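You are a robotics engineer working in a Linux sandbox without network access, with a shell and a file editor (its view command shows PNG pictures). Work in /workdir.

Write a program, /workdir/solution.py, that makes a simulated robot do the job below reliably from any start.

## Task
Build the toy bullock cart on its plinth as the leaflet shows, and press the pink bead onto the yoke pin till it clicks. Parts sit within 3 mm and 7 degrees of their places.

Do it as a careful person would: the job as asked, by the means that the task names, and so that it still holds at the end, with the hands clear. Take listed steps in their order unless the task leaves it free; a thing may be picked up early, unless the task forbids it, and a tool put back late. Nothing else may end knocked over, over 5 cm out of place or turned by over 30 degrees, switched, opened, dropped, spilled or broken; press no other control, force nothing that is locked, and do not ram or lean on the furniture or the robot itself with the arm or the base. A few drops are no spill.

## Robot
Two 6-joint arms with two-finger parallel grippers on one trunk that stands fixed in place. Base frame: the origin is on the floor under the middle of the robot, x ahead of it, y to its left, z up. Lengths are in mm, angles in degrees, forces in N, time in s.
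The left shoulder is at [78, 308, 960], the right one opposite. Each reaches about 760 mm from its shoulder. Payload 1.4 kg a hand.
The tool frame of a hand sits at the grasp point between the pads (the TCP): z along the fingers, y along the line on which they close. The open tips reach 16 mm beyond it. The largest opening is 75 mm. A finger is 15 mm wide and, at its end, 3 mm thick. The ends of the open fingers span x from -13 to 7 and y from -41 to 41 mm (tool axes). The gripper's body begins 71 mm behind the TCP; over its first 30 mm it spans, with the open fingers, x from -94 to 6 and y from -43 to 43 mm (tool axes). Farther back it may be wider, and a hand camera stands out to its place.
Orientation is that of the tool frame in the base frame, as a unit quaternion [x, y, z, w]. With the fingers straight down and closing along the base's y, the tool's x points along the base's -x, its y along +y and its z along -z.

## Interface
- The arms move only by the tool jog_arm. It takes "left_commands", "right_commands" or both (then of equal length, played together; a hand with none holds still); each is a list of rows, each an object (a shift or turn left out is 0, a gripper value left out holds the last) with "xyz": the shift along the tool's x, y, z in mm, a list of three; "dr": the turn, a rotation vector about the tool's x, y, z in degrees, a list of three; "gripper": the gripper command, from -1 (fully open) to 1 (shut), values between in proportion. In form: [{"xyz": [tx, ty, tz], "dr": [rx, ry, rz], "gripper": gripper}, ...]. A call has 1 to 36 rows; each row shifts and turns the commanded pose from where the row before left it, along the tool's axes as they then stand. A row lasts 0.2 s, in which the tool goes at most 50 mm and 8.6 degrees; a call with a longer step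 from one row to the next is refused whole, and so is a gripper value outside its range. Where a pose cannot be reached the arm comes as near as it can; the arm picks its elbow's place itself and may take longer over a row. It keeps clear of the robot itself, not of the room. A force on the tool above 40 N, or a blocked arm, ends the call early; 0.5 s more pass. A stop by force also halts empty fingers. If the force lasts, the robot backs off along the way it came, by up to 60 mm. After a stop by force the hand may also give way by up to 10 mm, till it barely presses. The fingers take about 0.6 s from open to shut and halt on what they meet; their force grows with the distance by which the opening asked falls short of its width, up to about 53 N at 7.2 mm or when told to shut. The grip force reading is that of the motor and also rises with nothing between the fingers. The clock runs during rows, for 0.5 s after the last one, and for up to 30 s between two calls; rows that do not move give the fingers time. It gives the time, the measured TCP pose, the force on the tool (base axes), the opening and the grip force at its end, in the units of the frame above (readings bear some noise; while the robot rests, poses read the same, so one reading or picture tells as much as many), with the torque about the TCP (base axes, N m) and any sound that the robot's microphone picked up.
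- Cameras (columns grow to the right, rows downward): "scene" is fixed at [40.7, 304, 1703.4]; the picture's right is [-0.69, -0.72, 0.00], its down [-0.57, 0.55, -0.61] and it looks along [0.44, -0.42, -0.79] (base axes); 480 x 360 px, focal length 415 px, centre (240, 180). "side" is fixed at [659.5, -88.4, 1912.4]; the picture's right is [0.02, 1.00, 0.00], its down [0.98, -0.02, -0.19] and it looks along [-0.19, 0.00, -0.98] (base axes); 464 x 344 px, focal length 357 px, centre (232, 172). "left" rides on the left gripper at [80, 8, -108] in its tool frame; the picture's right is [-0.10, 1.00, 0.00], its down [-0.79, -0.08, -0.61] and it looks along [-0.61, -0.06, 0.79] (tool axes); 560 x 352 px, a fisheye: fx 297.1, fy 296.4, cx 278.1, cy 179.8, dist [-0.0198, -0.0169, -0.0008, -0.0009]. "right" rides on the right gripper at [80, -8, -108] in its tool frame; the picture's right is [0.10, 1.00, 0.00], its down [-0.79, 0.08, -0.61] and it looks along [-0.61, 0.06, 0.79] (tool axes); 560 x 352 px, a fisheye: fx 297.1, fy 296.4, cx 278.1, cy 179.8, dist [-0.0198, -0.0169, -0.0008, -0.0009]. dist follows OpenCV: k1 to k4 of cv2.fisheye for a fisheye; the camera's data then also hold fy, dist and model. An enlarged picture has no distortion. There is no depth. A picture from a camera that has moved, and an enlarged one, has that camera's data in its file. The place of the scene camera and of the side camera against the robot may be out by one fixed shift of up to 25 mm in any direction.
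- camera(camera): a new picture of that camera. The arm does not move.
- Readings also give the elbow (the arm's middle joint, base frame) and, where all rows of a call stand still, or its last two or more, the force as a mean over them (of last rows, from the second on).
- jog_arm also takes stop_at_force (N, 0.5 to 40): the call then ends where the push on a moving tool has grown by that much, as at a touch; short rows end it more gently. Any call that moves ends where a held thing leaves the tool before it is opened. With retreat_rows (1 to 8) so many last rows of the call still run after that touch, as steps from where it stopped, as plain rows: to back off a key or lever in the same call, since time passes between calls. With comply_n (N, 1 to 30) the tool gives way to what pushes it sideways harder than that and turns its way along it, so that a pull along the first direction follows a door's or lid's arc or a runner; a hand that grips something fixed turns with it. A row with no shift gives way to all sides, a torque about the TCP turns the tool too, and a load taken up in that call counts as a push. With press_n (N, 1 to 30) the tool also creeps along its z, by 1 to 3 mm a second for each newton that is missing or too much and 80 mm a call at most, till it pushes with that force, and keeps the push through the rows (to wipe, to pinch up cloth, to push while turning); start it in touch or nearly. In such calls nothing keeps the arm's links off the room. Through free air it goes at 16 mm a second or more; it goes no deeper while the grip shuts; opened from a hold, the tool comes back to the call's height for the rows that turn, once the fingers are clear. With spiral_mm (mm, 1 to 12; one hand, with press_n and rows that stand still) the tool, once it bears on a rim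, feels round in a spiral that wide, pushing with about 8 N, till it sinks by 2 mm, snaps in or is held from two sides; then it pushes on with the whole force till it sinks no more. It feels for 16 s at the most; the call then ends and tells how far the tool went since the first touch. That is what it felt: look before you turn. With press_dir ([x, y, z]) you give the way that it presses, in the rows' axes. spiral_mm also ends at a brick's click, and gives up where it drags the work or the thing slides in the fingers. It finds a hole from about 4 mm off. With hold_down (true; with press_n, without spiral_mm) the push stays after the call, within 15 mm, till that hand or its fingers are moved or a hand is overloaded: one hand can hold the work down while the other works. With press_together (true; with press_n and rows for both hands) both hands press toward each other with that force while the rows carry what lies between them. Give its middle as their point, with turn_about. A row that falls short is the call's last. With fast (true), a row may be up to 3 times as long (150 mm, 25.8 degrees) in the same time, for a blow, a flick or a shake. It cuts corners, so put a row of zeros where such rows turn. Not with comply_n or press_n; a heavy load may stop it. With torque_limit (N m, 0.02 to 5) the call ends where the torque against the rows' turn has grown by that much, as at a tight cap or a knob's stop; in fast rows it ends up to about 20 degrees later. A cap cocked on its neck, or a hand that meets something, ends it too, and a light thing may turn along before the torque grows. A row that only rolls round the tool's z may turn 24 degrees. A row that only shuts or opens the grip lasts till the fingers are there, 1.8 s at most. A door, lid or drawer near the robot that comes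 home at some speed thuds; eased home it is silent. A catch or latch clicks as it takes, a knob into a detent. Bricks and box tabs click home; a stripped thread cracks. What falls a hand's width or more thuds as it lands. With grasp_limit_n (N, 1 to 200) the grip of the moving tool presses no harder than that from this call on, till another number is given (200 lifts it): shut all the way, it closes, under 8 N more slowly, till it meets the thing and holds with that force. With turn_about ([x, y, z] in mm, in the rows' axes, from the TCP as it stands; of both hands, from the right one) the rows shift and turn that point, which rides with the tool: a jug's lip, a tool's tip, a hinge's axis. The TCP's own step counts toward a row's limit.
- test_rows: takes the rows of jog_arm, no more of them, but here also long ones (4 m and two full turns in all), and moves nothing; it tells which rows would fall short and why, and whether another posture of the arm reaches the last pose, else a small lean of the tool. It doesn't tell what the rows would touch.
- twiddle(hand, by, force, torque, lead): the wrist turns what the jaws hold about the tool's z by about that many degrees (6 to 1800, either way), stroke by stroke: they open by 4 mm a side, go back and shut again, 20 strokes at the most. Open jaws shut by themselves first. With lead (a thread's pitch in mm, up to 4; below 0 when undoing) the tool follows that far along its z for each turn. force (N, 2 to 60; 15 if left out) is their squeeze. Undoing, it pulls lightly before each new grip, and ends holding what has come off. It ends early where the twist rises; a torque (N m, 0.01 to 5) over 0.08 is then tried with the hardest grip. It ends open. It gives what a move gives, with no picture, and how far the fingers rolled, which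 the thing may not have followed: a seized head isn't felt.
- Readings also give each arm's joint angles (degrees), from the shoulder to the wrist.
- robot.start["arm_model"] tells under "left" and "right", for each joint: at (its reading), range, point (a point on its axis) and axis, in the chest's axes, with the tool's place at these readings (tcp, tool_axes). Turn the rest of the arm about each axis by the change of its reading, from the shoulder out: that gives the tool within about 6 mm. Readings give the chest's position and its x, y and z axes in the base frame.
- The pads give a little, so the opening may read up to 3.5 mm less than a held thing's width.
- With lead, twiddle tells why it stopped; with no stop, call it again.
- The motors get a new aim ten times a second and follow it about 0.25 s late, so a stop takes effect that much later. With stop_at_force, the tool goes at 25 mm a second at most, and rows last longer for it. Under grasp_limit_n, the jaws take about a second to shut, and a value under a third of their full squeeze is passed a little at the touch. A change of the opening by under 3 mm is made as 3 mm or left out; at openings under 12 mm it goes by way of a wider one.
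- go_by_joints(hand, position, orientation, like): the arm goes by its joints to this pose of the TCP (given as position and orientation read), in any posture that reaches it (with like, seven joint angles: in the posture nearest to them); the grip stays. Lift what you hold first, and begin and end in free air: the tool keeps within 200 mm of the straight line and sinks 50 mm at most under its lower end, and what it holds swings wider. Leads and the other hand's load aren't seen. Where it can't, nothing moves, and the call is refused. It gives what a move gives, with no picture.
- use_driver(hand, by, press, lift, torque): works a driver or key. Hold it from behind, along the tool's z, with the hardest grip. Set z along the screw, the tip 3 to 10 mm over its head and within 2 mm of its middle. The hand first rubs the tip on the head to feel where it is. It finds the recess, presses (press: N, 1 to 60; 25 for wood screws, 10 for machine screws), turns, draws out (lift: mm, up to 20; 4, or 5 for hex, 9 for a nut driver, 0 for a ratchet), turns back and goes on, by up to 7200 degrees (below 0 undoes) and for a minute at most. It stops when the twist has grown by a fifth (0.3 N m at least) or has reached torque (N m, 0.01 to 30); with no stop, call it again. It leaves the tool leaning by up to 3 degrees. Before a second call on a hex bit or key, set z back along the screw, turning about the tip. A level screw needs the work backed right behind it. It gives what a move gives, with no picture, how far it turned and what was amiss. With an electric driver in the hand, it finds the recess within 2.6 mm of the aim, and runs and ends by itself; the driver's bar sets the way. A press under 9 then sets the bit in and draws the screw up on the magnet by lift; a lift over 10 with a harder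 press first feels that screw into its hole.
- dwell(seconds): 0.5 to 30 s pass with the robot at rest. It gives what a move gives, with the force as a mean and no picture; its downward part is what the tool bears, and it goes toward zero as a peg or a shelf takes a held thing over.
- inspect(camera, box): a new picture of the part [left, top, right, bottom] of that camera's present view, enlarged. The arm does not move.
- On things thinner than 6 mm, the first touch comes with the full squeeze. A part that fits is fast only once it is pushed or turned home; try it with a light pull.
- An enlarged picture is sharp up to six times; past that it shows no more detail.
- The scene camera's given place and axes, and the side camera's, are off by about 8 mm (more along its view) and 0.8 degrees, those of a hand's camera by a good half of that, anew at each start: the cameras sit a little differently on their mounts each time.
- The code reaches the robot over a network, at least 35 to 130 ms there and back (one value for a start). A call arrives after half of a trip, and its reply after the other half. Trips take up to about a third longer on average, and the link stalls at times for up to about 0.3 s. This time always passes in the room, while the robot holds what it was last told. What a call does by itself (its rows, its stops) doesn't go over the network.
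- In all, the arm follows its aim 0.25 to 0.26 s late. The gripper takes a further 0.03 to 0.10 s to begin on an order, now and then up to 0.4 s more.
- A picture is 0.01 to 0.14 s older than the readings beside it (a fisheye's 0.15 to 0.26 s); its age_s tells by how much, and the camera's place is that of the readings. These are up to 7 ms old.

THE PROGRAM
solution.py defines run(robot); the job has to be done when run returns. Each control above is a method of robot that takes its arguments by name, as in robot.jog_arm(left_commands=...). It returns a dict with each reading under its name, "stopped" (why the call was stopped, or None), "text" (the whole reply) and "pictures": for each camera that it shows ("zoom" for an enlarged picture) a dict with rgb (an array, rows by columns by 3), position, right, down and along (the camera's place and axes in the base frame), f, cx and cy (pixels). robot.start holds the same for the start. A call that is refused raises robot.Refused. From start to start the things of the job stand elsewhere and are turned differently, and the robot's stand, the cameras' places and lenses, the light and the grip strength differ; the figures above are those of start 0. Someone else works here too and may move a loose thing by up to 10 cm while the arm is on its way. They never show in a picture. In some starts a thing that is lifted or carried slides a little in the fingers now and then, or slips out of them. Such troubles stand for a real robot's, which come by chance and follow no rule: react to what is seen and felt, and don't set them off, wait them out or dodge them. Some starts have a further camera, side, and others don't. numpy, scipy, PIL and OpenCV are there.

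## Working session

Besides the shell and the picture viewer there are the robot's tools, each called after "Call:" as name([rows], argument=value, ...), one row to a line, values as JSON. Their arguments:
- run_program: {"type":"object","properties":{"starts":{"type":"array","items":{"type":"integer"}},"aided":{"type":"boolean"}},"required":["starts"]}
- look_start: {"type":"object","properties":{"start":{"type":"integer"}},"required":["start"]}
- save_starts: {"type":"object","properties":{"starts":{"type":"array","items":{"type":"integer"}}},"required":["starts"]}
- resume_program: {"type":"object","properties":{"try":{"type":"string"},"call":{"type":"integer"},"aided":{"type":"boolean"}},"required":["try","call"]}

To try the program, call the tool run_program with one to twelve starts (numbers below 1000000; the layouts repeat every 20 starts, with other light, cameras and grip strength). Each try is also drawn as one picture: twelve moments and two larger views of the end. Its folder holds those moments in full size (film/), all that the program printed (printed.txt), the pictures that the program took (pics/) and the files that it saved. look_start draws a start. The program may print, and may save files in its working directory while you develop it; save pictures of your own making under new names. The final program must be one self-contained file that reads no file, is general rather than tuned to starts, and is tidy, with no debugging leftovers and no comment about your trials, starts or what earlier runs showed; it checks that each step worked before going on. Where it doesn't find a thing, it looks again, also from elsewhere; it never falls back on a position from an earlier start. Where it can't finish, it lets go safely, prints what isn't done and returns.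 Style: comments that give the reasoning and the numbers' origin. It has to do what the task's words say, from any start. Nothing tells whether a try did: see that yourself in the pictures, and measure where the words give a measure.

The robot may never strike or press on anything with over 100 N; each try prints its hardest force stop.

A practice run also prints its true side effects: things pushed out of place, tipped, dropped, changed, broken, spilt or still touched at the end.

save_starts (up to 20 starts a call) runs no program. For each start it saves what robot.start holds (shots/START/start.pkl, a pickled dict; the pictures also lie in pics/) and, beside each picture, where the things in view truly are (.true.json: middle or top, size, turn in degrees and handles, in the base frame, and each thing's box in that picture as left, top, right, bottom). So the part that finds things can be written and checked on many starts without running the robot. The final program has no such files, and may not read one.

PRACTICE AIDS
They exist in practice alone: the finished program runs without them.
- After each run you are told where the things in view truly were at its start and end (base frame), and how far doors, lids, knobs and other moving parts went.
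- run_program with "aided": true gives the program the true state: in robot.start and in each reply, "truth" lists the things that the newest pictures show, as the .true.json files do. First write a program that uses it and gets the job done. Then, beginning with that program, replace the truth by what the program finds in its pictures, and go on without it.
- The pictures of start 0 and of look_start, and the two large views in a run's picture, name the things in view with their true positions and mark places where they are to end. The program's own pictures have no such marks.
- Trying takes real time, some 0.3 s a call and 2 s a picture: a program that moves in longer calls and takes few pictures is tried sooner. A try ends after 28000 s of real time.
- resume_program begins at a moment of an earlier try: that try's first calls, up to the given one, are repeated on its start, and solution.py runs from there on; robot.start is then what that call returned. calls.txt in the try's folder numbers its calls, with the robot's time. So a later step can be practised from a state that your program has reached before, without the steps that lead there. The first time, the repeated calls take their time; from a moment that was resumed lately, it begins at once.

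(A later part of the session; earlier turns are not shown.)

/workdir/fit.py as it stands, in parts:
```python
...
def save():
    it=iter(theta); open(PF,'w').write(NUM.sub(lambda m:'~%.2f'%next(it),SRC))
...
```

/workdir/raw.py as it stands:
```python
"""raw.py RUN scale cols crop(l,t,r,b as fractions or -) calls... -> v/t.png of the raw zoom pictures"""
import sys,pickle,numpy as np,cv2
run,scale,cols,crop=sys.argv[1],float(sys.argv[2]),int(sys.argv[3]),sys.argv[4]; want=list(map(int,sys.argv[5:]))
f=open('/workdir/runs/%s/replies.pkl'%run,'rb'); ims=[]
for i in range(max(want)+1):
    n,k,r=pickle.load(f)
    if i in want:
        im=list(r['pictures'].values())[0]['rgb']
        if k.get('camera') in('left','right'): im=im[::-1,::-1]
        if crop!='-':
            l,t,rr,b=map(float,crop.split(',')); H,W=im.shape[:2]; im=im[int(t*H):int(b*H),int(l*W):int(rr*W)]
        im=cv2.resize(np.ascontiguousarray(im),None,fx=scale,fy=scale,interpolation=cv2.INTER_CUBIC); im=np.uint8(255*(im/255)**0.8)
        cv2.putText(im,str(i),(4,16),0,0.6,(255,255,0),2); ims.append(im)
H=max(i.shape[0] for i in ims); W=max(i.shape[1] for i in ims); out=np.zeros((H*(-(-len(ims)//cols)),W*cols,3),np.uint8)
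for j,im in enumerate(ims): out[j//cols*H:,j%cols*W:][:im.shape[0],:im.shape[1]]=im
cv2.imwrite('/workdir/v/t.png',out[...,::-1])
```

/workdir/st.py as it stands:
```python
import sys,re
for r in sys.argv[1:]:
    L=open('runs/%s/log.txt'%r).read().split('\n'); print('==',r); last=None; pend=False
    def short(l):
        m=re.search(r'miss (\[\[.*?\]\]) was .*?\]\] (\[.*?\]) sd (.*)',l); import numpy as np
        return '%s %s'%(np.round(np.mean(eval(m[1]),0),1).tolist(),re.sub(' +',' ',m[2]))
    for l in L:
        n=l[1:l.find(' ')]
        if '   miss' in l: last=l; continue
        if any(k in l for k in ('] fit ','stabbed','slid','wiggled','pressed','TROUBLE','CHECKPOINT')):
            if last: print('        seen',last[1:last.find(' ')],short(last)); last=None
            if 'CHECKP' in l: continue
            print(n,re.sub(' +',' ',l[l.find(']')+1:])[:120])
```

```bash
cd /workdir && python - <<'EOF'
from PIL import Image
ims=[Image.open(f'runs/042_start{s}/film.png') for s in (65,67)]
print([i.size for i in ims])
import os; print(sorted(os.listdir('runs/042_start65/film')))
EOF
python st.py 042_start65 042_start67 | cut -c1-250; grep -h "pressed\|snap" runs/042_start6[57]/log.txt; awk -F'[][ ]' '$2>=895' runs/042_start65/log.txt | grep -v "trim\| led " | cut -c1-210
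```

```text
[(1280, 1000), (1280, 1000)]
['00_0s.png', '01_84s.png', '02_137s.png', '03_201s.png', '04_321s.png', '05_453s.png', '06_694s.png', '07_958s.png', '08_1186s.png', '09_1385s.png', '10_1706s.png', '11_1962s.png']
== 042_start65
61  fit bullock at [404. -88. 749.] z [-0.01 0.31 -0.95] q [ 29. 37. 96. 42. 19. -59.]
        seen 78 [-2.2, 2.7, 11.4] [-0.3 0. -0.9]
88  stabbed [[-0.82, -0.96, 7.9], [-0.82, -1.15, 7.19]] lag [-0.2 2.6 0.1 -0.1 0. 0. ]
90  wiggled [[-7.08, -8.8, 7.92], [-7.08, -8.91, 8.37]]
        seen 101 [-5.0, 4.4, 14.0] [0.6 0.1 0.1]
105  stabbed [[-0.09, 1.3, 9.07], [-0.07, 1.39, 7.66]] lag [ 0.1 3.4 0.8 -0.7 -0.3 0. ]
107  wiggled [[-4.05, -7.44, 8.79], [-4.05, -7.55, 8.27]]
        seen 115 [-4.9, 5.3, 15.3] [1.4 0.6 0.1]
120  stabbed [[0.89, 0.04, 4.22], [0.92, -0.06, 2.12]] lag [ 0.3 1.9 -0.3 -2.5 -0. 0.6]
122  wiggled [[3.3, -0.48, 4.2], [3.35, -0.12, 1.73]]
        seen 128 [0.4, 0.1, 0.9] [ 0.1 0.2 -0. ]
160  fit bullock at [478. -87. 750.] z [ 0.24 -0.09 -0.97] q [ 36. 54. 69. 53. -10. -53.]
        seen 180 [-1.2, 1.3, 8.1] [ 0.1 0.8 -0.2]
184  stabbed [[-0.1, 1.27, 1.55], [-0.1, 1.06, 1.46]] lag [ 0.1 1.7 -0.7 -1.3 -0.1 0.1]
        seen 190 [-0.4, 0.4, 0.9] [0.2 0.1 0.1]
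210  fit bed at [439. 46. 806.] z [ 0.5 -0.02 -0.86] q [-41. 25. 114. 17. 18. -39.]
        seen 221 [1.3, 1.4, 16.0] [-0.7 -2.3 -0.2]
224  stabbed [[-0.64, 0.71, 0.6], [-0.59, 0.54, -2.52]] lag [-0.1 1.5 0.6 -0.9 -0. 0.2]
        seen 230 [0.0, -0.5, 0.6] [0.3 0.3 0.2]
239  fit wheel at [399. 44. 799.] z [ 0.01 -0.06 -1. ] q [-41. 32. 96. 48. -4. 45.]
        seen 250 [0.5, -5.8, 44.0] [ 0.1 -0.3 -0.4]
254  stabbed [[-0.58, 1.79, 38.47]] lag [ 0.1 0. 0. -1.8 0. 0. ]
255  wiggled [[-2.95, -0.71, 26.11]]
        seen 257 [2.2, 1.0, 26.2] [0.4 5.6 0.8]
261  slid [[-0.25, -0.74, 11.19]] lane [[-0.0, -0.8, 11.2], [-0.2, -0.7, 11.2]] lag [ 0.3 1.1 -0.9 0.8 -0.7 0.8]
        seen 263 [0.6, 0.0, 10.0] [-0.2 2. 4.6]
266  slid [[2.27, -1.61, 0.55]] lane [[-0.1, -1.6, 1.4], [-0.5, -1.6, 1.4]] lag [ 0.3 1. -0.7 0.2 0.2 0.6]
        seen 272 [0.7, -0.1, 1.8] [-0.4 0.1 5.6]
301  fit wheel at [480. 44. 799.] z [ 0.03 -0.73 -0.69] q [-19. 48. 75. 34. -45. 59.]
        seen 313 [0.3, 2.7, 47.9] [-0.5 -1.1 -0.4]
321  stabbed [[0.78, 0.0, 32.17]] lag [-0.4 -1.5 1.3 -0.3 0.9 -1. ]
        seen 323 [0.1, -0.5, 32.8] [-0.9 -2.4 0.7]
326  slid [[1.01, 0.77, 15.09]] lane [[-1.1, 0.2, 14.3], [-1.4, 0.3, 14.3]] lag [-0.3 -1.3 0.8 -1. 1.1 -0.7]
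        seen 328 [-0.4, 0.2, 16.1] [0.3 2.6 0.5]
331  slid [[1.79, 0.1, 0.89]] lane [[0.9, -0.3, 0.6], [0.7, -0.5, 0.6]] lag [-0.5 -1.4 1.4 -1.3 1.1 -0.5]
        seen 333 [0.5, 0.6, 1.5] [0.2 0. 0.3]
334  slid [[0.9, 1.14, 1.13]] lane [[1.5, 0.7, 0.8], [1.8, 0.6, 0.8]] lag [-0.3 -1.2 1.3 -0.9 -0.1 0.7]
        seen 340 [-0.4, -0.1, 1.1] [-0.1 -0.1 3.1]
352  fit linchpin at [380. 44. 803.] z [ 0.1 0.05 -0.99] q [-47. 31. 100. 48. 5. 103.]
        seen 369 [2.4, 2.8, 20.1] [-1.1 -0.5 0.4]
372  stabbed [[-3.07, -1.08, -0.57]] lag [-0.2 1.3 0.1 -1.4 -0.5 -0.2]
        seen 388 [2.0, 2.3, 17.2] [0.5 0.7 1.5]
392  stabbed [[0.42, 0.91, -1.7]] lag [ 0.2 1.4 0.7 -0.4 0. 0.5]
        seen 398 [-1.2, -0.1, -0.1] [0.3 6. 2.1]
406  fit linchpin at [499. 46. 804.] z [-0.12 -0.5 -0.86] q [-14. 54. 69. 54. -33. -92.]
        seen 415 [0.4, 3.0, 22.6] [ 1.6 0.4 -0. ]
421  stabbed [[0.75, -1.36, 5.09]] lag [-0. 1.9 -0. -1.5 0.5 0.1]
422  wiggled [[1.07, -1.06, 4.99]]
        seen 424 [0.6, -0.4, 9.2] [2.2 1. 1.1]
425  wiggled [[0.52, -1.66, 8.43]]
        seen 440 [1.1, 2.4, 17.9] [ 2. -1.2 0.8]
443  stabbed [[0.05, 0.86, -0.55]] lag [-0. 1.6 0.2 0.1 0. -0. ]
        seen 449 [0.4, 0.4, -0.2] [-0.4 -4. -0.2]
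472  fit driver at [437. 24. 816.] z [-0.18 0.61 -0.77] q [ 24. 51. 75. 51. 43. 103.]
        seen 487 [-1.0, -0.0, 14.0] [-0.3 0.6 0.3]
492  stabbed [[-0.74, 1.32, 0.71]] lag [-0.2 1.4 0.2 -1. -0.2 -0.6]
        seen 498 [-0.0, 0.1, 0.5] [-0.1 -0.5 0.1]
510  fit churn at [438. 68. 816.] z [ 0.68 0.01 -0.74] q [ 50. 45. 72. 36. -28. 45.]
        seen 521 [-2.9, 0.8, 17.9] [-0.5 0.3 0.7]
525  stabbed [[0.0, -0.21, 0.34]] lag [ 0.2 1.9 1. -1.2 0. 0.7]
        seen 531 [0.0, 0.1, 0.6] [-0.1 0.3 0.4]
541  fit yellow stake at [417. 45. 815.] z [ 0.45 0.27 -0.85] q [45. 37. 84. 32. -7. 14.]
        seen 554 [-1.6, 2.0, 16.7] [ 1. -1.1 2.5]
556  stabbed [[0.41, -0.97, 0.43]] lag [ 0.1 1.3 1.3 -1.7 0.1 0.6]
        seen 562 [-0.1, 0.2, 0.3] [0.1 0.4 2.3]
571  fit yellow stake at [459. 46. 815.] z [ 0.36 0.37 -0.85] q [40. 45. 71. 36. 4. -2.]
        seen 587 [-2.4, 3.1, 18.1] [-0.7 0.8 -0.3]
598  stabbed [[1.02, -0.39, -0.88]] lag [-0. 1.5 1.2 -1.4 0.1 -0. ]
        seen 604 [-0.2, 0.0, 0.0] [ 0.1 0.5 -0.2]
612  fit red stake at [414. 90. 816.] z [ 0.36 0.35 -0.87] q [48. 47. 66. 42. 0. 6.]
        seen 623 [-4.2, 0.6, 17.8] [ 0.2 -0.2 1.1]
633  stabbed [[1.58, 0.68, 7.69]] lag [0. 2. 0. 0. 0.1 0. ]
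634  wiggled [[3.01, 0.01, 1.97]]
        seen 636 [0.2, -0.2, 2.3] [-0.7 -1.5 -1. ]
637  wiggled [[0.07, -0.67, -0.2]]
        seen 643 [-0.0, 0.2, 0.4] [ 0.2 -0.1 -0.9]
651  fit red stake at [415. 1. 816.] z [-0.13 0.5 -0.86] q [ 25. 44. 83. 51. 33. 103.]
        seen 661 [-0.8, 3.2, 20.4] [ 0.7 -0.4 0.2]
669  stabbed [[0.13, -0.05, 0.41]] lag [ 0. 1.8 0.8 -1. -0.1 -0.1]
        seen 675 [-0.5, -0.0, -0.1] [0.2 0.5 2.5]
687  fit red stake at [459. 2. 815.] z [ 0.24 0.45 -0.86] q [ 34. 42. 75. 40. 14. -19.]
        seen 697 [-2.4, 1.0, 17.0] [ 0. -0.6 -0.7]
702  stabbed [[0.03, -0.04, 0.83]] lag [-0.1 1.5 0.9 -1. 0.1 0. ]
        seen 708 [0.1, -0.1, 0.3] [-0. -0.1 -2.3]
717  fit red stake at [459. 90. 815.] z [ 0.37 0.37 -0.85] q [44. 53. 56. 43. 2. 2.]
        seen 739 [-0.1, 1.0, 17.7] [0.2 0.4 0.1]
743  stabbed [[1.3, 0.62, -0.9]] lag [ 0.1 1.2 1.5 -1.5 0.1 0.1]
        seen 749 [-0.2, 0.4, 0.3] [ 0.4 0.4 -0.6]
780  fit rail at [413. 47. 855.] z [ 0.02 0.52 -0.85] q [ 40. 44. 67. 50. 25. -42.]
        seen 789 [-2.7, 3.3, 21.1] [ 1.1 0.4 -0.3]
795  stabbed [[-0.63, 0.87, 3.94], [-0.61, 0.78, 1.93]] lag [ 0.3 1.7 -1.2 -0.1 -0.2 0.5]
        seen 801 [0.0, -0.3, 0.6] [-0.5 -0.2 -0.2]
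810  fit rail at [458. 47. 856.] z [ 0.36 0.32 -0.88] q [ 46. 46. 67. 43. -1. -46.]
        seen 827 [-2.3, 0.8, 16.5] [-1. 0.7 0.5]
833  stabbed [[1.08, 0.36, 1.85], [1.08, 0.39, 1.48]] lag [ 0.1 1.7 0.9 -0.9 -0. 0.1]
        seen 839 [-0.2, 0.0, 0.6] [0.3 0.1 0.1]
852  fit yoke at [ 437. -119. 815.] z [ 0.28 0.2 -0.94] q [21. 31. 96. 37. 6. 23.]
        seen 862 [2.4, 1.7, 22.1] [2. 1.6 0.3]
866  stabbed [[-0.09, -0.02, 16.46], [-0.05, -0.17, 18.37]] lag [0. 2.1 0.1 0. 0.1 0. ]
867  wiggled [[2.28, 0.9, 16.47], [2.31, 0.8, 18.02]]
        seen 878 [4.1, 0.2, 24.4] [ 1.3 -0.1 -0.1]
885  stabbed [[0.24, -0.91, 6.29], [0.27, -0.87, 7.9]] lag [ 0.1 1.4 -0.7 -1.2 0.1 0.1]
        seen 887 [0.6, 0.4, 6.2] [2. 2. 0.2]
888  slid [[-0.32, -0.42, -0.52], [-0.32, -0.42, -0.25]] lag [ 0.5 -0.9 1.2 -1.4 -1.2 0.6]
        seen 894 [-0.1, -0.1, 0.5] [-0. 0.1 0.2]
919  TROUBLE the bead does not stay where it is seen
938  fit bead at [ 440. -120. 821.] z [ 0.38 -0.36 -0.85] q [-49. 49. 68. 32. 4. -5.]
        seen 947 [-0.2, -4.6, 15.0] [ 4.2 -5.9 -2.7]
948  TROUBLE the left arm does not reach
968  TROUBLE the bead does not stay where it is seen
999  fit bead at [ 433. -123. 821.] z [ 0.78 -0.19 -0.6 ] q [-56. 40. 93. 3. 33. -31.]
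        seen 1009 [-1.7, 2.5, 14.3] [-0.9 -0.1 -0.3]
1014  stabbed [[0.72, 1.21, 6.65]] lag [ 0.2 2.2 0.7 -0.9 -0.8 0.3]
1015  wiggled [[0.14, -1.22, 0.12]]
        seen 1021 [0.1, 0.3, 1.5] [ 1.4 -0.5 -1.4]
1032  fit bead at [ 431. -120. 823.] z [ 0.14 -0. -0.99] q [26. 45. 70. 63. -5. 13.]
1033  pressed 11 [[0.97, -0.03, -0.46]] False
        seen 1037 [0.2, 0.4, 0.0] [ 2.4 0. -1.2]
== 042_start67
96  fit bullock at [326. 48. 750.] z [-0.03 0.12 -0.99] q [ 54. 46. 80. 51. 6. -51.]
        seen 106 [2.9, -4.3, 14.0] [-0.5 -0.8 -0.2]
116  stabbed [[-0.31, 0.29, 2.13], [-0.31, 0.28, 2.62]] lag [ 0.2 2.1 1. -1.4 -0. 0.8]
        seen 122 [0.5, -0.1, 1.0] [-0.2 0.2 -0.4]
132  fit bullock at [400. 68. 750.] z [-0.36 0.74 -0.56] q [ 34. 59. 67. 46. 56. -59.]
        seen 142 [1.0, -3.7, 16.4] [-0.6 -0.2 0.1]
148  stabbed [[0.72, -0.3, 0.77], [0.73, 0.46, 1.22]] lag [-0. 1.4 -0.5 -1.3 -0.1 0.3]
        seen 154 [0.5, -0.1, 0.5] [ 0.1 0. -0.4]
181  fit bed at [398. -71. 806.] z [ 0.1 -0.31 -0.94] q [-48. 44. 79. 39. -4. 25.]
        seen 195 [0.7, -0.5, 12.3] [ 1. 1.4 -0.7]
203  stabbed [[-1.19, -0.0, -0.76], [-1.13, 0.13, 2.54]] lag [ 0.1 2.1 1.2 -1.3 -0. -0. ]
        seen 209 [0.3, -0.1, 0.1] [-0. -0.1 -0.1]
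219  fit wheel at [359. -81. 799.] z [ 0.07 -0.25 -0.97] q [-58. 42. 79. 45. -1. 20.]
        seen 236 [-0.4, -1.2, 48.0] [-1.2 -1. 0.2]
239  stabbed [[3.65, -1.31, 28.63]] lag [ 0. 1.6 -0.8 0.8 -0.2 0.7]
        seen 241 [0.2, -0.1, 28.9] [ 0.2 -3.5 0.5]
244  slid [[4.11, -1.99, 13.08]] lane [[4.4, -1.6, 13.3], [4.3, -1.7, 13.3]] lag [ 0.4 1.7 -0.8 0.7 -0.8 0.7]
        seen 246 [0.4, -0.0, 12.6] [ 0.2 -3.1 1. ]
250  slid [[-0.14, -1.07, 1.06]] lane [[2.5, -1.0, 1.8], [2.7, -0.9, 1.8]] lag [ 0.5 1.8 -1.3 0.9 -0.4 0.8]
        seen 256 [-0.6, 0.2, 1.3] [ 0.6 -0.4 0.7]
264  fit wheel at [437. -60. 799.] z [ 0.12 -0.5 -0.86] q [-38. 49. 68. 37. -15. 34.]
        seen 279 [1.0, 5.4, 48.4] [-1.9 -1.4 3.9]
281  stabbed [[-1.42, -1.96, 38.71]] lag [-0.1 0. -0.1 0. -2.2 0. ]
282  wiggled [[-1.35, -3.33, 22.69]]
        seen 284 [-0.5, -0.6, 23.9] [-0.1 3.8 2.8]
289  slid [[-5.44, -3.93, 23.33]] lane [[-3.3, -3.0, 22.8], [-5.0, -2.4, 22.8]] lag [-0.9 -1.3 1.2 0.8 -0.7 -1.4]
        seen 291 [0.3, -0.3, 24.8] [ 0.2 -4.5 2.5]
295  slid [[-2.25, -2.15, 8.11]] lane [[-1.2, -1.4, 7.7], [-1.4, -1.4, 7.7]] lag [-0.2 -1.2 0.7 -0.6 -0.2 -0.6]
        seen 297 [-0.0, 0.1, 7.7] [ 0.3 -1.5 2.7]
298  slid [[-0.68, -0.42, 0.61]] lane [[-0.2, 0.1, 0.6], [-0.5, 0.3, 0.6]] lag [-0.5 -1.2 0.7 -0.4 0.7 -0.7]
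        seen 304 [0.3, -0.2, 0.8] [ 0. -0.4 2.1]
312  fit linchpin at [340. -86. 805.] z [ 0.09 0.02 -1. ] q [-63. 47. 73. 59. 9. 100.]
        seen 328 [-2.0, -1.3, 19.1] [0.7 0.4 1.5]
333  stabbed [[-0.89, 0.33, 7.83]] lag [ 0.2 1.7 1.7 -2. -0.4 0.1]
334  wiggled [[-0.84, 1.47, 7.77]]
        seen 342 [-0.6, -1.4, 13.4] [ 0.3 -0.1 3.2]
345  stabbed [[-1.61, -0.04, 1.67]] lag [-0. 1.3 1.1 -0.9 0. -0. ]
        seen 347 [-1.3, 0.5, 2.3] [0.6 0.3 4. ]
348  wiggled [[-1.63, 3.1, -2.92]]
        seen 354 [0.5, -0.0, -0.3] [-1. -2.5 4. ]
367  fit linchpin at [455. -55. 804.] z [-0.11 -0.5 -0.86] q [ -30. 51. 75. 44. -26. -107.]
        seen 382 [-0.6, -1.2, 14.9] [ 0.2 0. -0.6]
384  stabbed [[-1.06, -0.58, 1.25]] lag [-0. 1.4 0.9 -0.8 0.1 -0. ]
        seen 390 [0.6, 0.1, -0.3] [ 1.2 -3.6 -0.7]
398  fit driver at [392. -49. 815.] z [ 0.71 -0.4 -0.58] q [ 54. 29. 103. 38. -51. 77.]
        seen 409 [1.6, -1.3, 14.2] [ 1. -0.1 0.6]
412  stabbed [[-1.07, 0.41, 0.94]] lag [ 0. 1.6 0.9 -1.4 0.1 -0.1]
        seen 418 [0.3, -0.1, 0.2] [-0.1 -0.5 0.5]
426  fit churn at [403. -93. 815.] z [ 0.05 -0.07 -1. ] q [28. 33. 86. 63. -5. 87.]
        seen 436 [1.4, -2.7, 15.1] [ 0.2 -0.3 -0.5]
441  stabbed [[-0.28, -0.27, 0.64]] lag [ 0. 1.7 1.3 -1.5 0. -0.1]
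        seen 447 [0.0, -0.0, 0.5] [ 0.1 0.6 -1.1]
454  fit yellow stake at [419. -65. 815.] z [ 0.11 -0.02 -0.99] q [31. 42. 71. 64. -5. 45.]
        seen 464 [1.4, -3.4, 20.1] [-0.7 -0.5 -0.4]
471  stabbed [[-0.68, 0.46, 0.3]] lag [ 0.1 1.5 0.1 -1.1 -0. 0.1]
        seen 477 [0.7, 0.1, 0.1] [-0.2 -0.8 -1.4]
486  fit yellow stake at [376. -77. 816.] z [ 0.48 -0.12 -0.87] q [ 41. 20. 108. 36. -24. 53.]
        seen 498 [2.2, -1.6, 15.2] [ 0.4 -0.8 0.3]
506  stabbed [[-1.33, 1.22, -0.07]] lag [ 0.1 1.9 0.9 -1.4 -0. -0. ]
        seen 512 [-0.2, 0.1, 0.2] [ 0.3 0.4 -0.2]
529  fit red stake at [ 430. -108. 816.] z [ 0.05 -0.08 -1. ] q [24. 37. 81. 63. -6. 82.]
        seen 546 [0.6, -2.8, 16.5] [-0.7 0.2 1.6]
548  stabbed [[0.4, 0.63, -0.03]] lag [-0.1 1.4 0.9 -1.1 -0. -0.1]
        seen 554 [-0.2, 0.0, 0.2] [-0.1 0.4 1.6]
561  fit red stake at [364. -35. 815.] z [ 0.05 -0.06 -1. ] q [ 50. 35. 87. 62. -6. -86.]
        seen 574 [1.7, -1.9, 15.4] [ 0.5 -0.4 0.1]
577  stabbed [[1.13, 0.36, 0.85]] lag [ 0. 1.4 1. -1.1 0. 0.5]
        seen 583 [-0.2, -0.2, 0.0] [ 0. 0.2 -0.3]
592  fit red stake at [ 387. -120. 815.] z [ 0.09 -0.07 -0.99] q [26. 30. 92. 58. -6. 55.]
        seen 601 [0.5, -4.6, 17.9] [-0.5 -0.2 -0.5]
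604  stabbed [[-0.53, 0.57, -0.01]] lag [ 0.1 1.4 0.8 -1.1 -0. -0. ]
        seen 610 [0.2, 0.2, 0.1] [0.5 0.1 1. ]
618  fit red stake at [407. -23. 815.] z [ 0.05 0.1 -0.99] q [ 40. 48. 64. 65. 2. -21.]
        seen 633 [1.4, -1.7, 15.6] [-0.9 -0.3 0.3]
635  stabbed [[-0.06, -0.22, -0.09]] lag [-0. 0.9 1.6 -1.6 0. -0.1]
        seen 641 [0.1, 0.1, 0.0] [0.1 0.2 0.3]
651  fit rail at [376. -78. 855.] z [-0.03 0.13 -0.99] q [ 26. 26. 97. 58. 7. 100.]
        seen 665 [-0.5, -1.8, 16.8] [ 0.7 0.4 -0.1]
668  stabbed [[-0.74, -2.02, 0.99], [-0.74, -1.94, 1.5]] lag [ 0.2 1.3 0.7 -0.2 0. -0. ]
        seen 674 [-0.3, -0.3, 0.2] [-0.2 -0.1 -0. ]
682  fit rail at [421. -66. 855.] z [-0.02 0.11 -0.99] q [26. 36. 82. 64. 6. 99.]
        seen 692 [-0.8, -2.5, 22.0] [-0.3 0.3 -0.1]
695  stabbed [[0.31, -2.99, 2.82], [0.31, -3.27, 2.88]] lag [ 0. 1.1 1.1 -0.4 0. 0. ]
        seen 697 [0.7, -2.8, 2.7] [0.5 0.4 0. ]
698  wiggled [[0.43, -2.48, -2.17], [0.43, -1.63, -1.42]]
        seen 704 [-0.2, 0.1, 0.4] [-0. -0.1 -0.2]
718  fit yoke at [355. 88. 815.] z [ 0.05 0.24 -0.97] q [49. 48. 67. 54. 6. 34.]
        seen 730 [-2.1, -1.6, 23.8] [0.6 1.5 0. ]
735  stabbed [[0.61, 0.95, 3.35], [0.61, 0.94, 3.49]] lag [ 0. 1.3 0.2 -0.3 -0. -0.1]
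        seen 741 [-0.2, -0.2, 0.1] [ 0.3 -0.3 -0.2]
749  fit bead at [353. 88. 822.] z [ 0. -0.91 -0.42] q [-15. 16. 137. 0. -60. 60.]
        seen 758 [-1.0, -1.5, 15.8] [-0.1 -0.7 -0.1]
760  stabbed [[-0.5, 0.14, 0.8]] lag [ 0. 1.6 1. -1.3 0.1 0.2]
        seen 766 [-0.3, 0.2, 1.7] [ 0.8 2.2 -0.3]
782  fit bead at [353. 87. 822.] z [ 0.09 0.06 -0.99] q [-35. 24. 103. 48. 7. -63.]
783  pressed 11 [[2.05, 0.87, -0.93]] True
784  pressed 14 [[2.23, 0.99, -2.68]] False
        seen 788 [0.2, -0.4, 0.2] [-2.8 0.8 -0.5]
[1033 1940/2496]    pressed 11 [[0.97, -0.03, -0.46]] False
[783 1425/1806]    pressed 11 [[2.05, 0.87, -0.93]] True
[784 1426/1810]    pressed 14 [[2.23, 0.99, -2.68]] False
[896 1601/2024]     look left j0 bead 0.84
[898 1603/2026]     look left j0 bead 0.82
[901 1607/2029]     look left j0 bead 0.80
[903 1610/2031]   grasp error [-1.2 -2.6 -2.3] [0.1 0.5 0.5]
[904 1611/2032]   width 13.7
[905 1613/2034] put bead at [465. 432. 748.] up [-0.5   0.87  0.  ] z [-0.01  0.01 -1.  ]
[907 1616/2038]     look left j0 bead 0.76
[911 1622/2044]     look left j0 bead 0.37
[911 1622/2045]     find bead True (array([459., 444., 749.]), array([-0.06, -0.01,  1.  ])) ['673 0.74 98', '659 0.73 93']
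[911 1622/2045]    tightness [1.1]
[911 1622/2045] pick bead left cost 5.3 direct w 15.1 at [452. 443. 760.] z [ 0.54  0.11 -0.84] grasp [-7. -2. 21.] q [ 23.  34. 120.  -6.  -5.   7.]
[911 1622/2045]    opening 12.000000000000004 [0.74 0.66 0.58 0.51]
[913 1628/2049]     look left j0 bead 0.39
[913 1628/2051]     find bead True (array([461., 445., 748.]), array([-0.87,  0.48, -0.13])) ['783 0.68 87', '784 0.67 86']
[913 1628/2056]    tightness [2.3]
[913 1628/2056] pick bead left cost 18.3 via w 15.1 at [453. 449. 758.] z [ 0.6  -0.33 -0.73] grasp [11. -0. 17.] q [ 31.  38. 114.   3. -36.  50.]
[913 1628/2056]    opening 12.000000000000004 [2.29 2.21 2.14 2.07]
[915 1637/2062]     look left j3 bead 0.56
[915 1637/2063]     find bead True (array([459., 443., 750.]), array([-0.19, -0.24,  0.95])) ['604 0.61 58', '758 0.60 56']
[915 1637/2064]    tightness [1.1]
[915 1637/2064] pick bead left cost 6.0 direct w 15.1 at [453. 435. 759.] z [ 0.43  0.6  -0.67] grasp [-6.  3. 21.] q [ 12.  34. 128. -18.  31. -36.]
[915 1637/2064]    opening 12.000000000000004 [0.81 0.74 0.68 0.61]
[917 1644/2068]     look left j0 bead 0.47
[917 1644/2069]     find bead True (array([466., 449., 748.]), array([-0.92, -0.4 , -0.04])) ['635 0.59 48', '593 0.54 34']
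[917 1644/2076]    tightness [1.7]
[917 1644/2076] pick bead left cost 17.0 via w 15.1 at [458. 446. 759.] z [ 0.56  0.25 -0.79] grasp [11. -0. 17.] q [ 22.  34. 123. -14.  -0.  -7.]
[917 1644/2076]    opening 12.000000000000004 [1.57 1.49 1.42 1.34]
[919 1653/2081]     look left j3 bead 0.45
[919 1653/2082]     find bead True (array([465., 445., 748.]), array([-0.93,  0.36, -0.12])) ['769 0.60 61', '785 0.59 57']
[919 1653/2082] TROUBLE the bead does not stay where it is seen
[921 1660/2092]     look right j0 bed 0.57 wheel 0.55 wheel 0.65 stake 0.60 stake 0.67 stake 0.67 stake 0.83 stake 0.61 stake 0.79 rail 0.75 rail 0.75 yoke 0.65 plint 0.39 bullo 0.73 bullo 0.70 drive 0.75 churn
[923 1666/2098]     look right j0 plint 0.86
[925 1672/2106]     look right j0 bed 0.68 wheel 0.71 wheel 0.75 tray 0.05 stake 0.74 stake 0.67 stake 0.78 stake 0.82 stake 0.64 stake 0.73 rail 0.78 rail 0.80 yoke 0.85 plint 0.72 bullo 0.70 bullo 0.77 drive 
[925 1672/2106] CHECKPOINT 925 18
[925 1672/2112]    tightness [1.8]
[925 1672/2112] pick bead left cost 17.5 via w 15.1 at [457. 448. 758.] z [ 0.63 -0.24 -0.74] grasp [11. -0. 17.] q [ 31.  35. 122. -10. -33.  38.]
[925 1672/2112]    opening 12.000000000000004 [1.68 1.61 1.53 1.46]
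[927 1682/2117]     look left j3 bead 0.47
[927 1682/2118]     find bead True (array([456., 442., 751.]), array([-0.36, -0.23,  0.9 ])) ['594 0.63 66', '746 0.55 44']
[927 1682/2119]    tightness [4.1, 4.1]
[927 1682/2119] pick bead left cost 8.5 direct w 15.1 at [450. 446. 762.] z [ 0.47 -0.27 -0.84] grasp [ 2.  7. 21.] q [ 27.  33. 120.   8. -27. 100.]
[927 1682/2119]    opening 0.0 [ 4.2   5.76  7.84 10.6 ]
[929 1687/2123]     look left j3 bead 0.66
[929 1687/2124]    tightness [1.1]
[929 1687/2124] pick bead left cost 5.0 direct w 15.1 at [456. 446. 763.] z [ 0.22 -0.26 -0.94] grasp [ 3.  6. 21.] q [ 23.  40. 102.  30. -19.  95.]
[929 1687/2124]    opening 0.0 [0.68 0.77 0.88 1.02]
[931 1690/2126]     look left j1 bead 0.65
[933 1692/2129]     look left j0 bead 0.50
[936 1697/2131]   grasp error [ 0.1 -0.1  0. ] [ 0.4  1.8 -1.6]
[937 1699/2132]   width 14.1
[938 1700/2134] fit bead at [ 440. -120.  821.] z [ 0.38 -0.36 -0.85] q [-49.  49.  68.  32.   4.  -5.]
[938 1700/2134]    rooms [20. 20. 20. 20.] [0.1 0.2 0.4 0.6]
[941 1710/2147]     look left j0 bed 0.70 bead 0.49
[941 1710/2147]    miss [[0.26, 4.14, 27.91]] was [[3.6, -4.0, 29.3]] [ 7.9 -3.6 -1.4] sd [1.15 1.06 0.87]
[942 1718/2155]    views 22 [(9.4, [0.46, 0.8, -0.39]), (9.5, [0.59, 0.59, -0.56]), (9.6, [0.35, 0.61, -0.71])] took [ 0.46  0.8  -0.39]
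[943 1718/2158]     look right j3 bed 0.63 bead 0.88
[943 1718/2158]    miss [[-6.69, 4.14, 37.55]] was [[-0.5, 4.7, 27.0]] [14.4  0.3  0.4] sd [3.64 2.17 1.18]
[946 1724/2167]     look left j3 bed 0.74 bead 0.56
[946 1724/2167]    miss [[-0.32, -4.46, 15.56]] was [[1.7, 0.4, 19.3]] [ 4.2 -5.9 -2.7] sd [1.36 0.94 1.19]
[947 1724/2169]     look right j0 bed 0.59 bead 0.81
[947 1724/2169]    miss [[-0.19, -4.63, 14.99]] was [[-0.3, -4.5, 15.6]] [ 4.2 -5.9 -2.7] sd [0.47 0.27 0.39]
[948 1728/2171] TROUBLE the left arm does not reach
[949 1730/2175] put bead at [462. 441. 741.] up [-0.18 -0.1   0.98] z [ 0.43  0.01 -0.9 ]
[951 1736/2182]     look left j1 bead 0.63
[955 1743/2189]     look left j3 bead 0.55
[955 1743/2190]     find bead True (array([462., 447., 748.]), array([-0.68, -0.72, -0.15])) ['781 0.72 103', '699 0.64 67']
[957 1751/2201]     look left j0 bed 0.53 wheel 0.62 wheel 0.57 stake 0.62 stake 0.72 stake 0.75 stake 0.84 stake 0.66 stake 0.74 rail 0.75 rail 0.73 yoke 0.70 plint 0.45 bullo 0.76 bullo 0.72 drive 0.72 churn 
[960 1764/2209]     look right j0 plint 0.79 linch 0.73
[960 1764/2209] CHECKPOINT 960 18
[960 1764/2215]    tightness [2.5]
[960 1764/2215] pick bead left cost 18.4 via w 15.1 at [455. 439. 757.] z [ 0.49  0.51 -0.71] grasp [11. -0. 17.] q [ 14.  33. 127. -19.  23. -28.]
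[960 1764/2215]    opening 12.000000000000004 [2.56 2.5  2.44 2.38]
[962 1775/2221]     look left j0 bead 0.62
[962 1775/2222]     find bead True (array([462., 446., 750.]), array([-0.27,  0.11,  0.96])) ['705 0.68 80', '709 0.68 76']
[962 1775/2223]    tightness [3.0]
[962 1775/2223] pick bead left cost 8.7 direct w 15.1 at [461. 438. 761.] z [ 0.03  0.56 -0.83] grasp [ 6. -6. 20.] q [  13.   40.  105.   27.   31. -100.]
[962 1775/2223]    opening 0.0 [3.12 3.72 4.44 5.29]
[964 1780/2227]     look left j0 bead 0.44
[964 1780/2228]     find bead True (array([464., 446., 751.]), array([ 0.26, -0.06,  0.96])) ['778 0.71 92', '735 0.68 84']
[964 1780/2228]    tightness [1.0]
[964 1780/2228] pick bead left cost 5.3 direct w 15.1 at [459. 447. 761.] z [ 0.42 -0.14 -0.89] grasp [ 8. -0. 18.] q [ 26.  39. 106.  15. -20.  35.]
[964 1780/2228]    opening 12.000000000000004 [0.73 0.66 0.6  0.54]
[966 1787/2233]     look left j0 bead 0.42
[966 1787/2233]     find bead True (array([463., 447., 748.]), array([-0.92, -0.39, -0.06])) ['782 0.76 116', '617 0.64 62']
[966 1787/2239]    tightness [1.9]
[966 1787/2239] pick bead left cost 17.5 via w 15.1 at [455. 443. 758.] z [ 0.59  0.25 -0.77] grasp [11. -0. 17.] q [ 21.  32. 127. -18.   3.  -5.]
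[966 1787/2239]    opening 12.000000000000004 [1.8  1.72 1.64 1.56]
[968 1796/2245]     look left j1 bead 0.48
[968 1796/2246]     find bead True (array([462., 447., 750.]), array([-0.29,  0.3 ,  0.91])) ['667 0.58 52', '708 0.54 40']
[968 1796/2246] TROUBLE the bead does not stay where it is seen
[970 1802/2254]     look right j1 bed 0.68 wheel 0.77 wheel 0.77 stake 0.82 stake 0.76 stake 0.71 stake 0.78 stake 0.58 stake 0.71 rail 0.84 rail 0.80 yoke 0.87 plint 0.77 bullo 0.79 bullo 0.81 drive 0.76 churn
[970 1802/2254]    unsure yellow stake 0.71 [[-1.3, 2.6, 0.7]] 3
[972 1808/2261]     look left j0 stake 0.83
[972 1808/2261] CHECKPOINT 972 18
[972 1808/2261]    tightness [1.1]
[972 1808/2261] pick bead left cost 6.4 direct w 15.1 at [462. 446. 762.] z [ 0.02  0.14 -0.99] grasp [ 6. -1. 19.] q [  25.   43.   96.   39.    4. -100.]
[972 1808/2261]    opening 0.0 [0.79 0.81 0.84 0.88]
[974 1813/2265]     look left j0 bead 0.47
[974 1813/2266]     find bead True (array([463., 448., 747.]), array([-0.15, -0.99, -0.03])) ['800 0.83 163']
[974 1813/2272]    tightness [2.3]
[974 1813/2272] pick bead left cost 17.8 via w 15.1 at [462. 440. 758.] z [ 0.09  0.61 -0.79] grasp [11. -0. 17.] q [ 13.  43. 100.  25.  33. -67.]
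[974 1813/2272]    opening 12.000000000000004 [2.31 2.23 2.15 2.07]
[976 1822/2278]     look left j1 bead 0.60
[976 1822/2279]     find bead True (array([464., 445., 748.]), array([-0.29, -0.89, -0.35])) ['825 0.76 116', '750 0.72 105']
[976 1822/2285]    tightness [0.6]
[976 1822/2285] pick bead left cost 18.9 via w 15.1 at [464. 443. 762.] z [ 0.03  0.14 -0.99] grasp [13. -0.  7.] q [ 23.  48.  87.  40.   6. -52.]
[976 1822/2285]    opening 12.000000000000004 [ 0.18  0.11  0.04 -0.03]
[978 1831/2291]     look left j0 bead 0.84
[980 1834/2293]     look left j0 bead 0.73
[983 1837/2296]     look left j0 bead 0.76
[984 1838/2297]   grasp error [-0.7 -0.1 -0.5] [0.6 0.6 0.8]
[985 1840/2298]   width 14.1
[986 1842/2300] put bead at [465. 432. 748.] up [-0.5   0.87  0.  ] z [-0.09  0.18 -0.98]
[988 1846/2307]     look left j0 bead 0.73
[992 1853/2313]     look left j0 bead 0.85
[992 1853/2314]    tightness [2.2]
[992 1853/2314] pick bead left cost 8.5 direct w 15.1 at [457. 444. 759.] z [ 0.29 -0.5  -0.82] grasp [11. -0. 17.] q [ 39.  54.  92.  38. -34. -83.]
[992 1853/2314]    opening 12.000000000000004 [2.22 2.14 2.06 1.98]
[994 1860/2319]     look left j0 bead 0.84
[996 1862/2323]     look left j0 bead 0.82
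[997 1864/2324]   grasp error [-0.  -0.  -0.1] [0.4 0.2 0. ]
[998 1865/2325]   width 13.7
[999 1867/2329] fit bead at [ 433. -123.  821.] z [ 0.78 -0.19 -0.6 ] q [-56.  40.  93.   3.  33. -31.]
[999 1867/2329]    rooms [20. 20. 20. 20.] [0. 0. 0. 0.]
[1002 1880/2354]     look left j0 bed 0.70 bead 0.74
[1002 1880/2354]    miss [[-8.38, -5.26, 31.64]] was [[-3.5, -4.8, 33.6]] [-1.6  2.3  0.3] sd [0.62 1.55 0.34]
[1003 1887/2368]    views 30 [(8.0, [0.21, 0.8, -0.56]), (8.1, [0.18, 0.68, -0.71]), (8.2, [0.24, 0.89, -0.39])] took [ 0.21  0.8  -0.56]
[1004 1887/2370]     look right j0 bed 0.57 bead 0.74
[1004 1887/2370]    miss [[-7.52, -0.47, 31.02]] was [[-8.7, -4.3, 31.4]] [-1.8  1.9  0.4] sd [0.51 0.29 0.33]
[1008 1892/2381]     look left j0 bed 0.70 bead 0.64
[1008 1892/2381]    miss [[-1.85, 2.36, 14.54]] was [[0.4, 1.3, 15.3]] [-0.5  0.2 -0.3] sd [0.25 0.4  0.18]
[1009 1892/2384]     look right j0 bed 0.60 bead 0.78
[1009 1892/2384]    miss [[-1.69, 2.46, 14.3]] was [[-1.9, 2.4, 14.5]] [-0.9 -0.1 -0.3] sd [0.33 0.21 0.23]
[1014 1900/2402]    stabbed [[0.72, 1.21, 6.65]] lag [ 0.2  2.2  0.7 -0.9 -0.8  0.3]
[1015 1906/2428]    wiggled [[0.14, -1.22, 0.12]]
[1016 1906/2431]     look left j0 bed 0.66 bead 0.68
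[1016 1906/2431]    miss [[-0.05, 0.02, 1.55]] was [[-0.0, -1.4, 1.0]] [ 0.1  1.5 -0.9] sd [0.48 1.11 0.3 ]
[1017 1906/2435]     look right j0 bed 0.64 bead 0.75
[1017 1906/2435]    miss [[-0.22, -0.36, 1.44]] was [[-0.0, 0.0, 1.6]] [-1.5  2.  -1.3] sd [0.39 0.28 0.27]
[1020 1912/2448]     look left j0 bed 0.73 bead 0.71
[1020 1912/2448]    miss [[0.28, 0.48, 1.39]] was [[0.0, 0.0, 0.7]] [ 2.7 -0.9 -1.4] sd [15.    5.89  3.66]
[1021 1912/2453]     look right j1 bed 0.51 bead 0.76
[1021 1912/2453]    miss [[0.12, 0.26, 1.53]] was [[0.3, 0.5, 1.4]] [ 1.4 -0.5 -1.4] sd [14.62  5.26  2.34]
[1021 1912/2454]    tightness [0.0]
[1021 1912/2454] pick bead right cost 1.5 direct w 15.1 at [ 429. -121.  845.] z [ 0.12  0.01 -0.99] grasp [ 1.  1. 21.] q [26. 47. 72. 60. -1. 14.]
[1021 1912/2454]    opening 12.000000000000004 [ 0.03 -0.52 -0.74 -0.82]
[1025 1929/2474]     look right j0 bead 0.81
[1027 1932/2479]     look right j0 bead 0.77
[1030 1935/2485]     look right j0 bead 0.76
[1031 1937/2487]   grasp error [-0.6  0.9 -0.1] [-2.   1.8 -0.7]
[1032 1938/2490]   width 13.7
[1032 1938/2490] fit bead at [ 431. -120.  823.] z [ 0.14 -0.   -0.99] q [26. 45. 70. 63. -5. 13.]
[1033 1940/2496]    pressed 11 [[0.97, -0.03, -0.46]] False
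[1037 1944/2508]     look right j0 bed 0.78 bead 0.82
[1037 1944/2508]    miss [[0.15, 0.41, -0.0]] was [[0.0, -0.0, 0.9]] [ 2.4  0.  -1.2] sd [18.71  4.13  3.76]
[1037 1944/2508] CHECKPOINT 1037 19
[1039 1949/2518]     look right j0 bed 0.62 wheel 0.56 wheel 0.58 stake 0.58 stake 0.67 stake 0.67 stake 0.84 stake 0.74 stake 0.78 rail 0.73 rail 0.76 yoke 0.68 plint 0.56 bullo 0.71 bullo 0.74 drive 0.75 chur
[1041 1956/2527]     look right j0 plint 0.88 linch 0.76
[1042 1962/2534] DONE
```

```bash
cd /workdir && python - <<'EOF'
from PIL import Image
ims=[Image.open(f'runs/042_start{s}/film.png').crop((0,520,1280,1000)) for s in (65,67)]
out=Image.new('RGB',(1280,960)); [out.paste(i,(0,480*k)) for k,i in enumerate(ims)]; out.save('v/f.png')
EOF
python raw.py 042_start65 0.7 4 - 911 913 915 917 919 927 929 933 955 962 966 976
```

```text
(no output)
```

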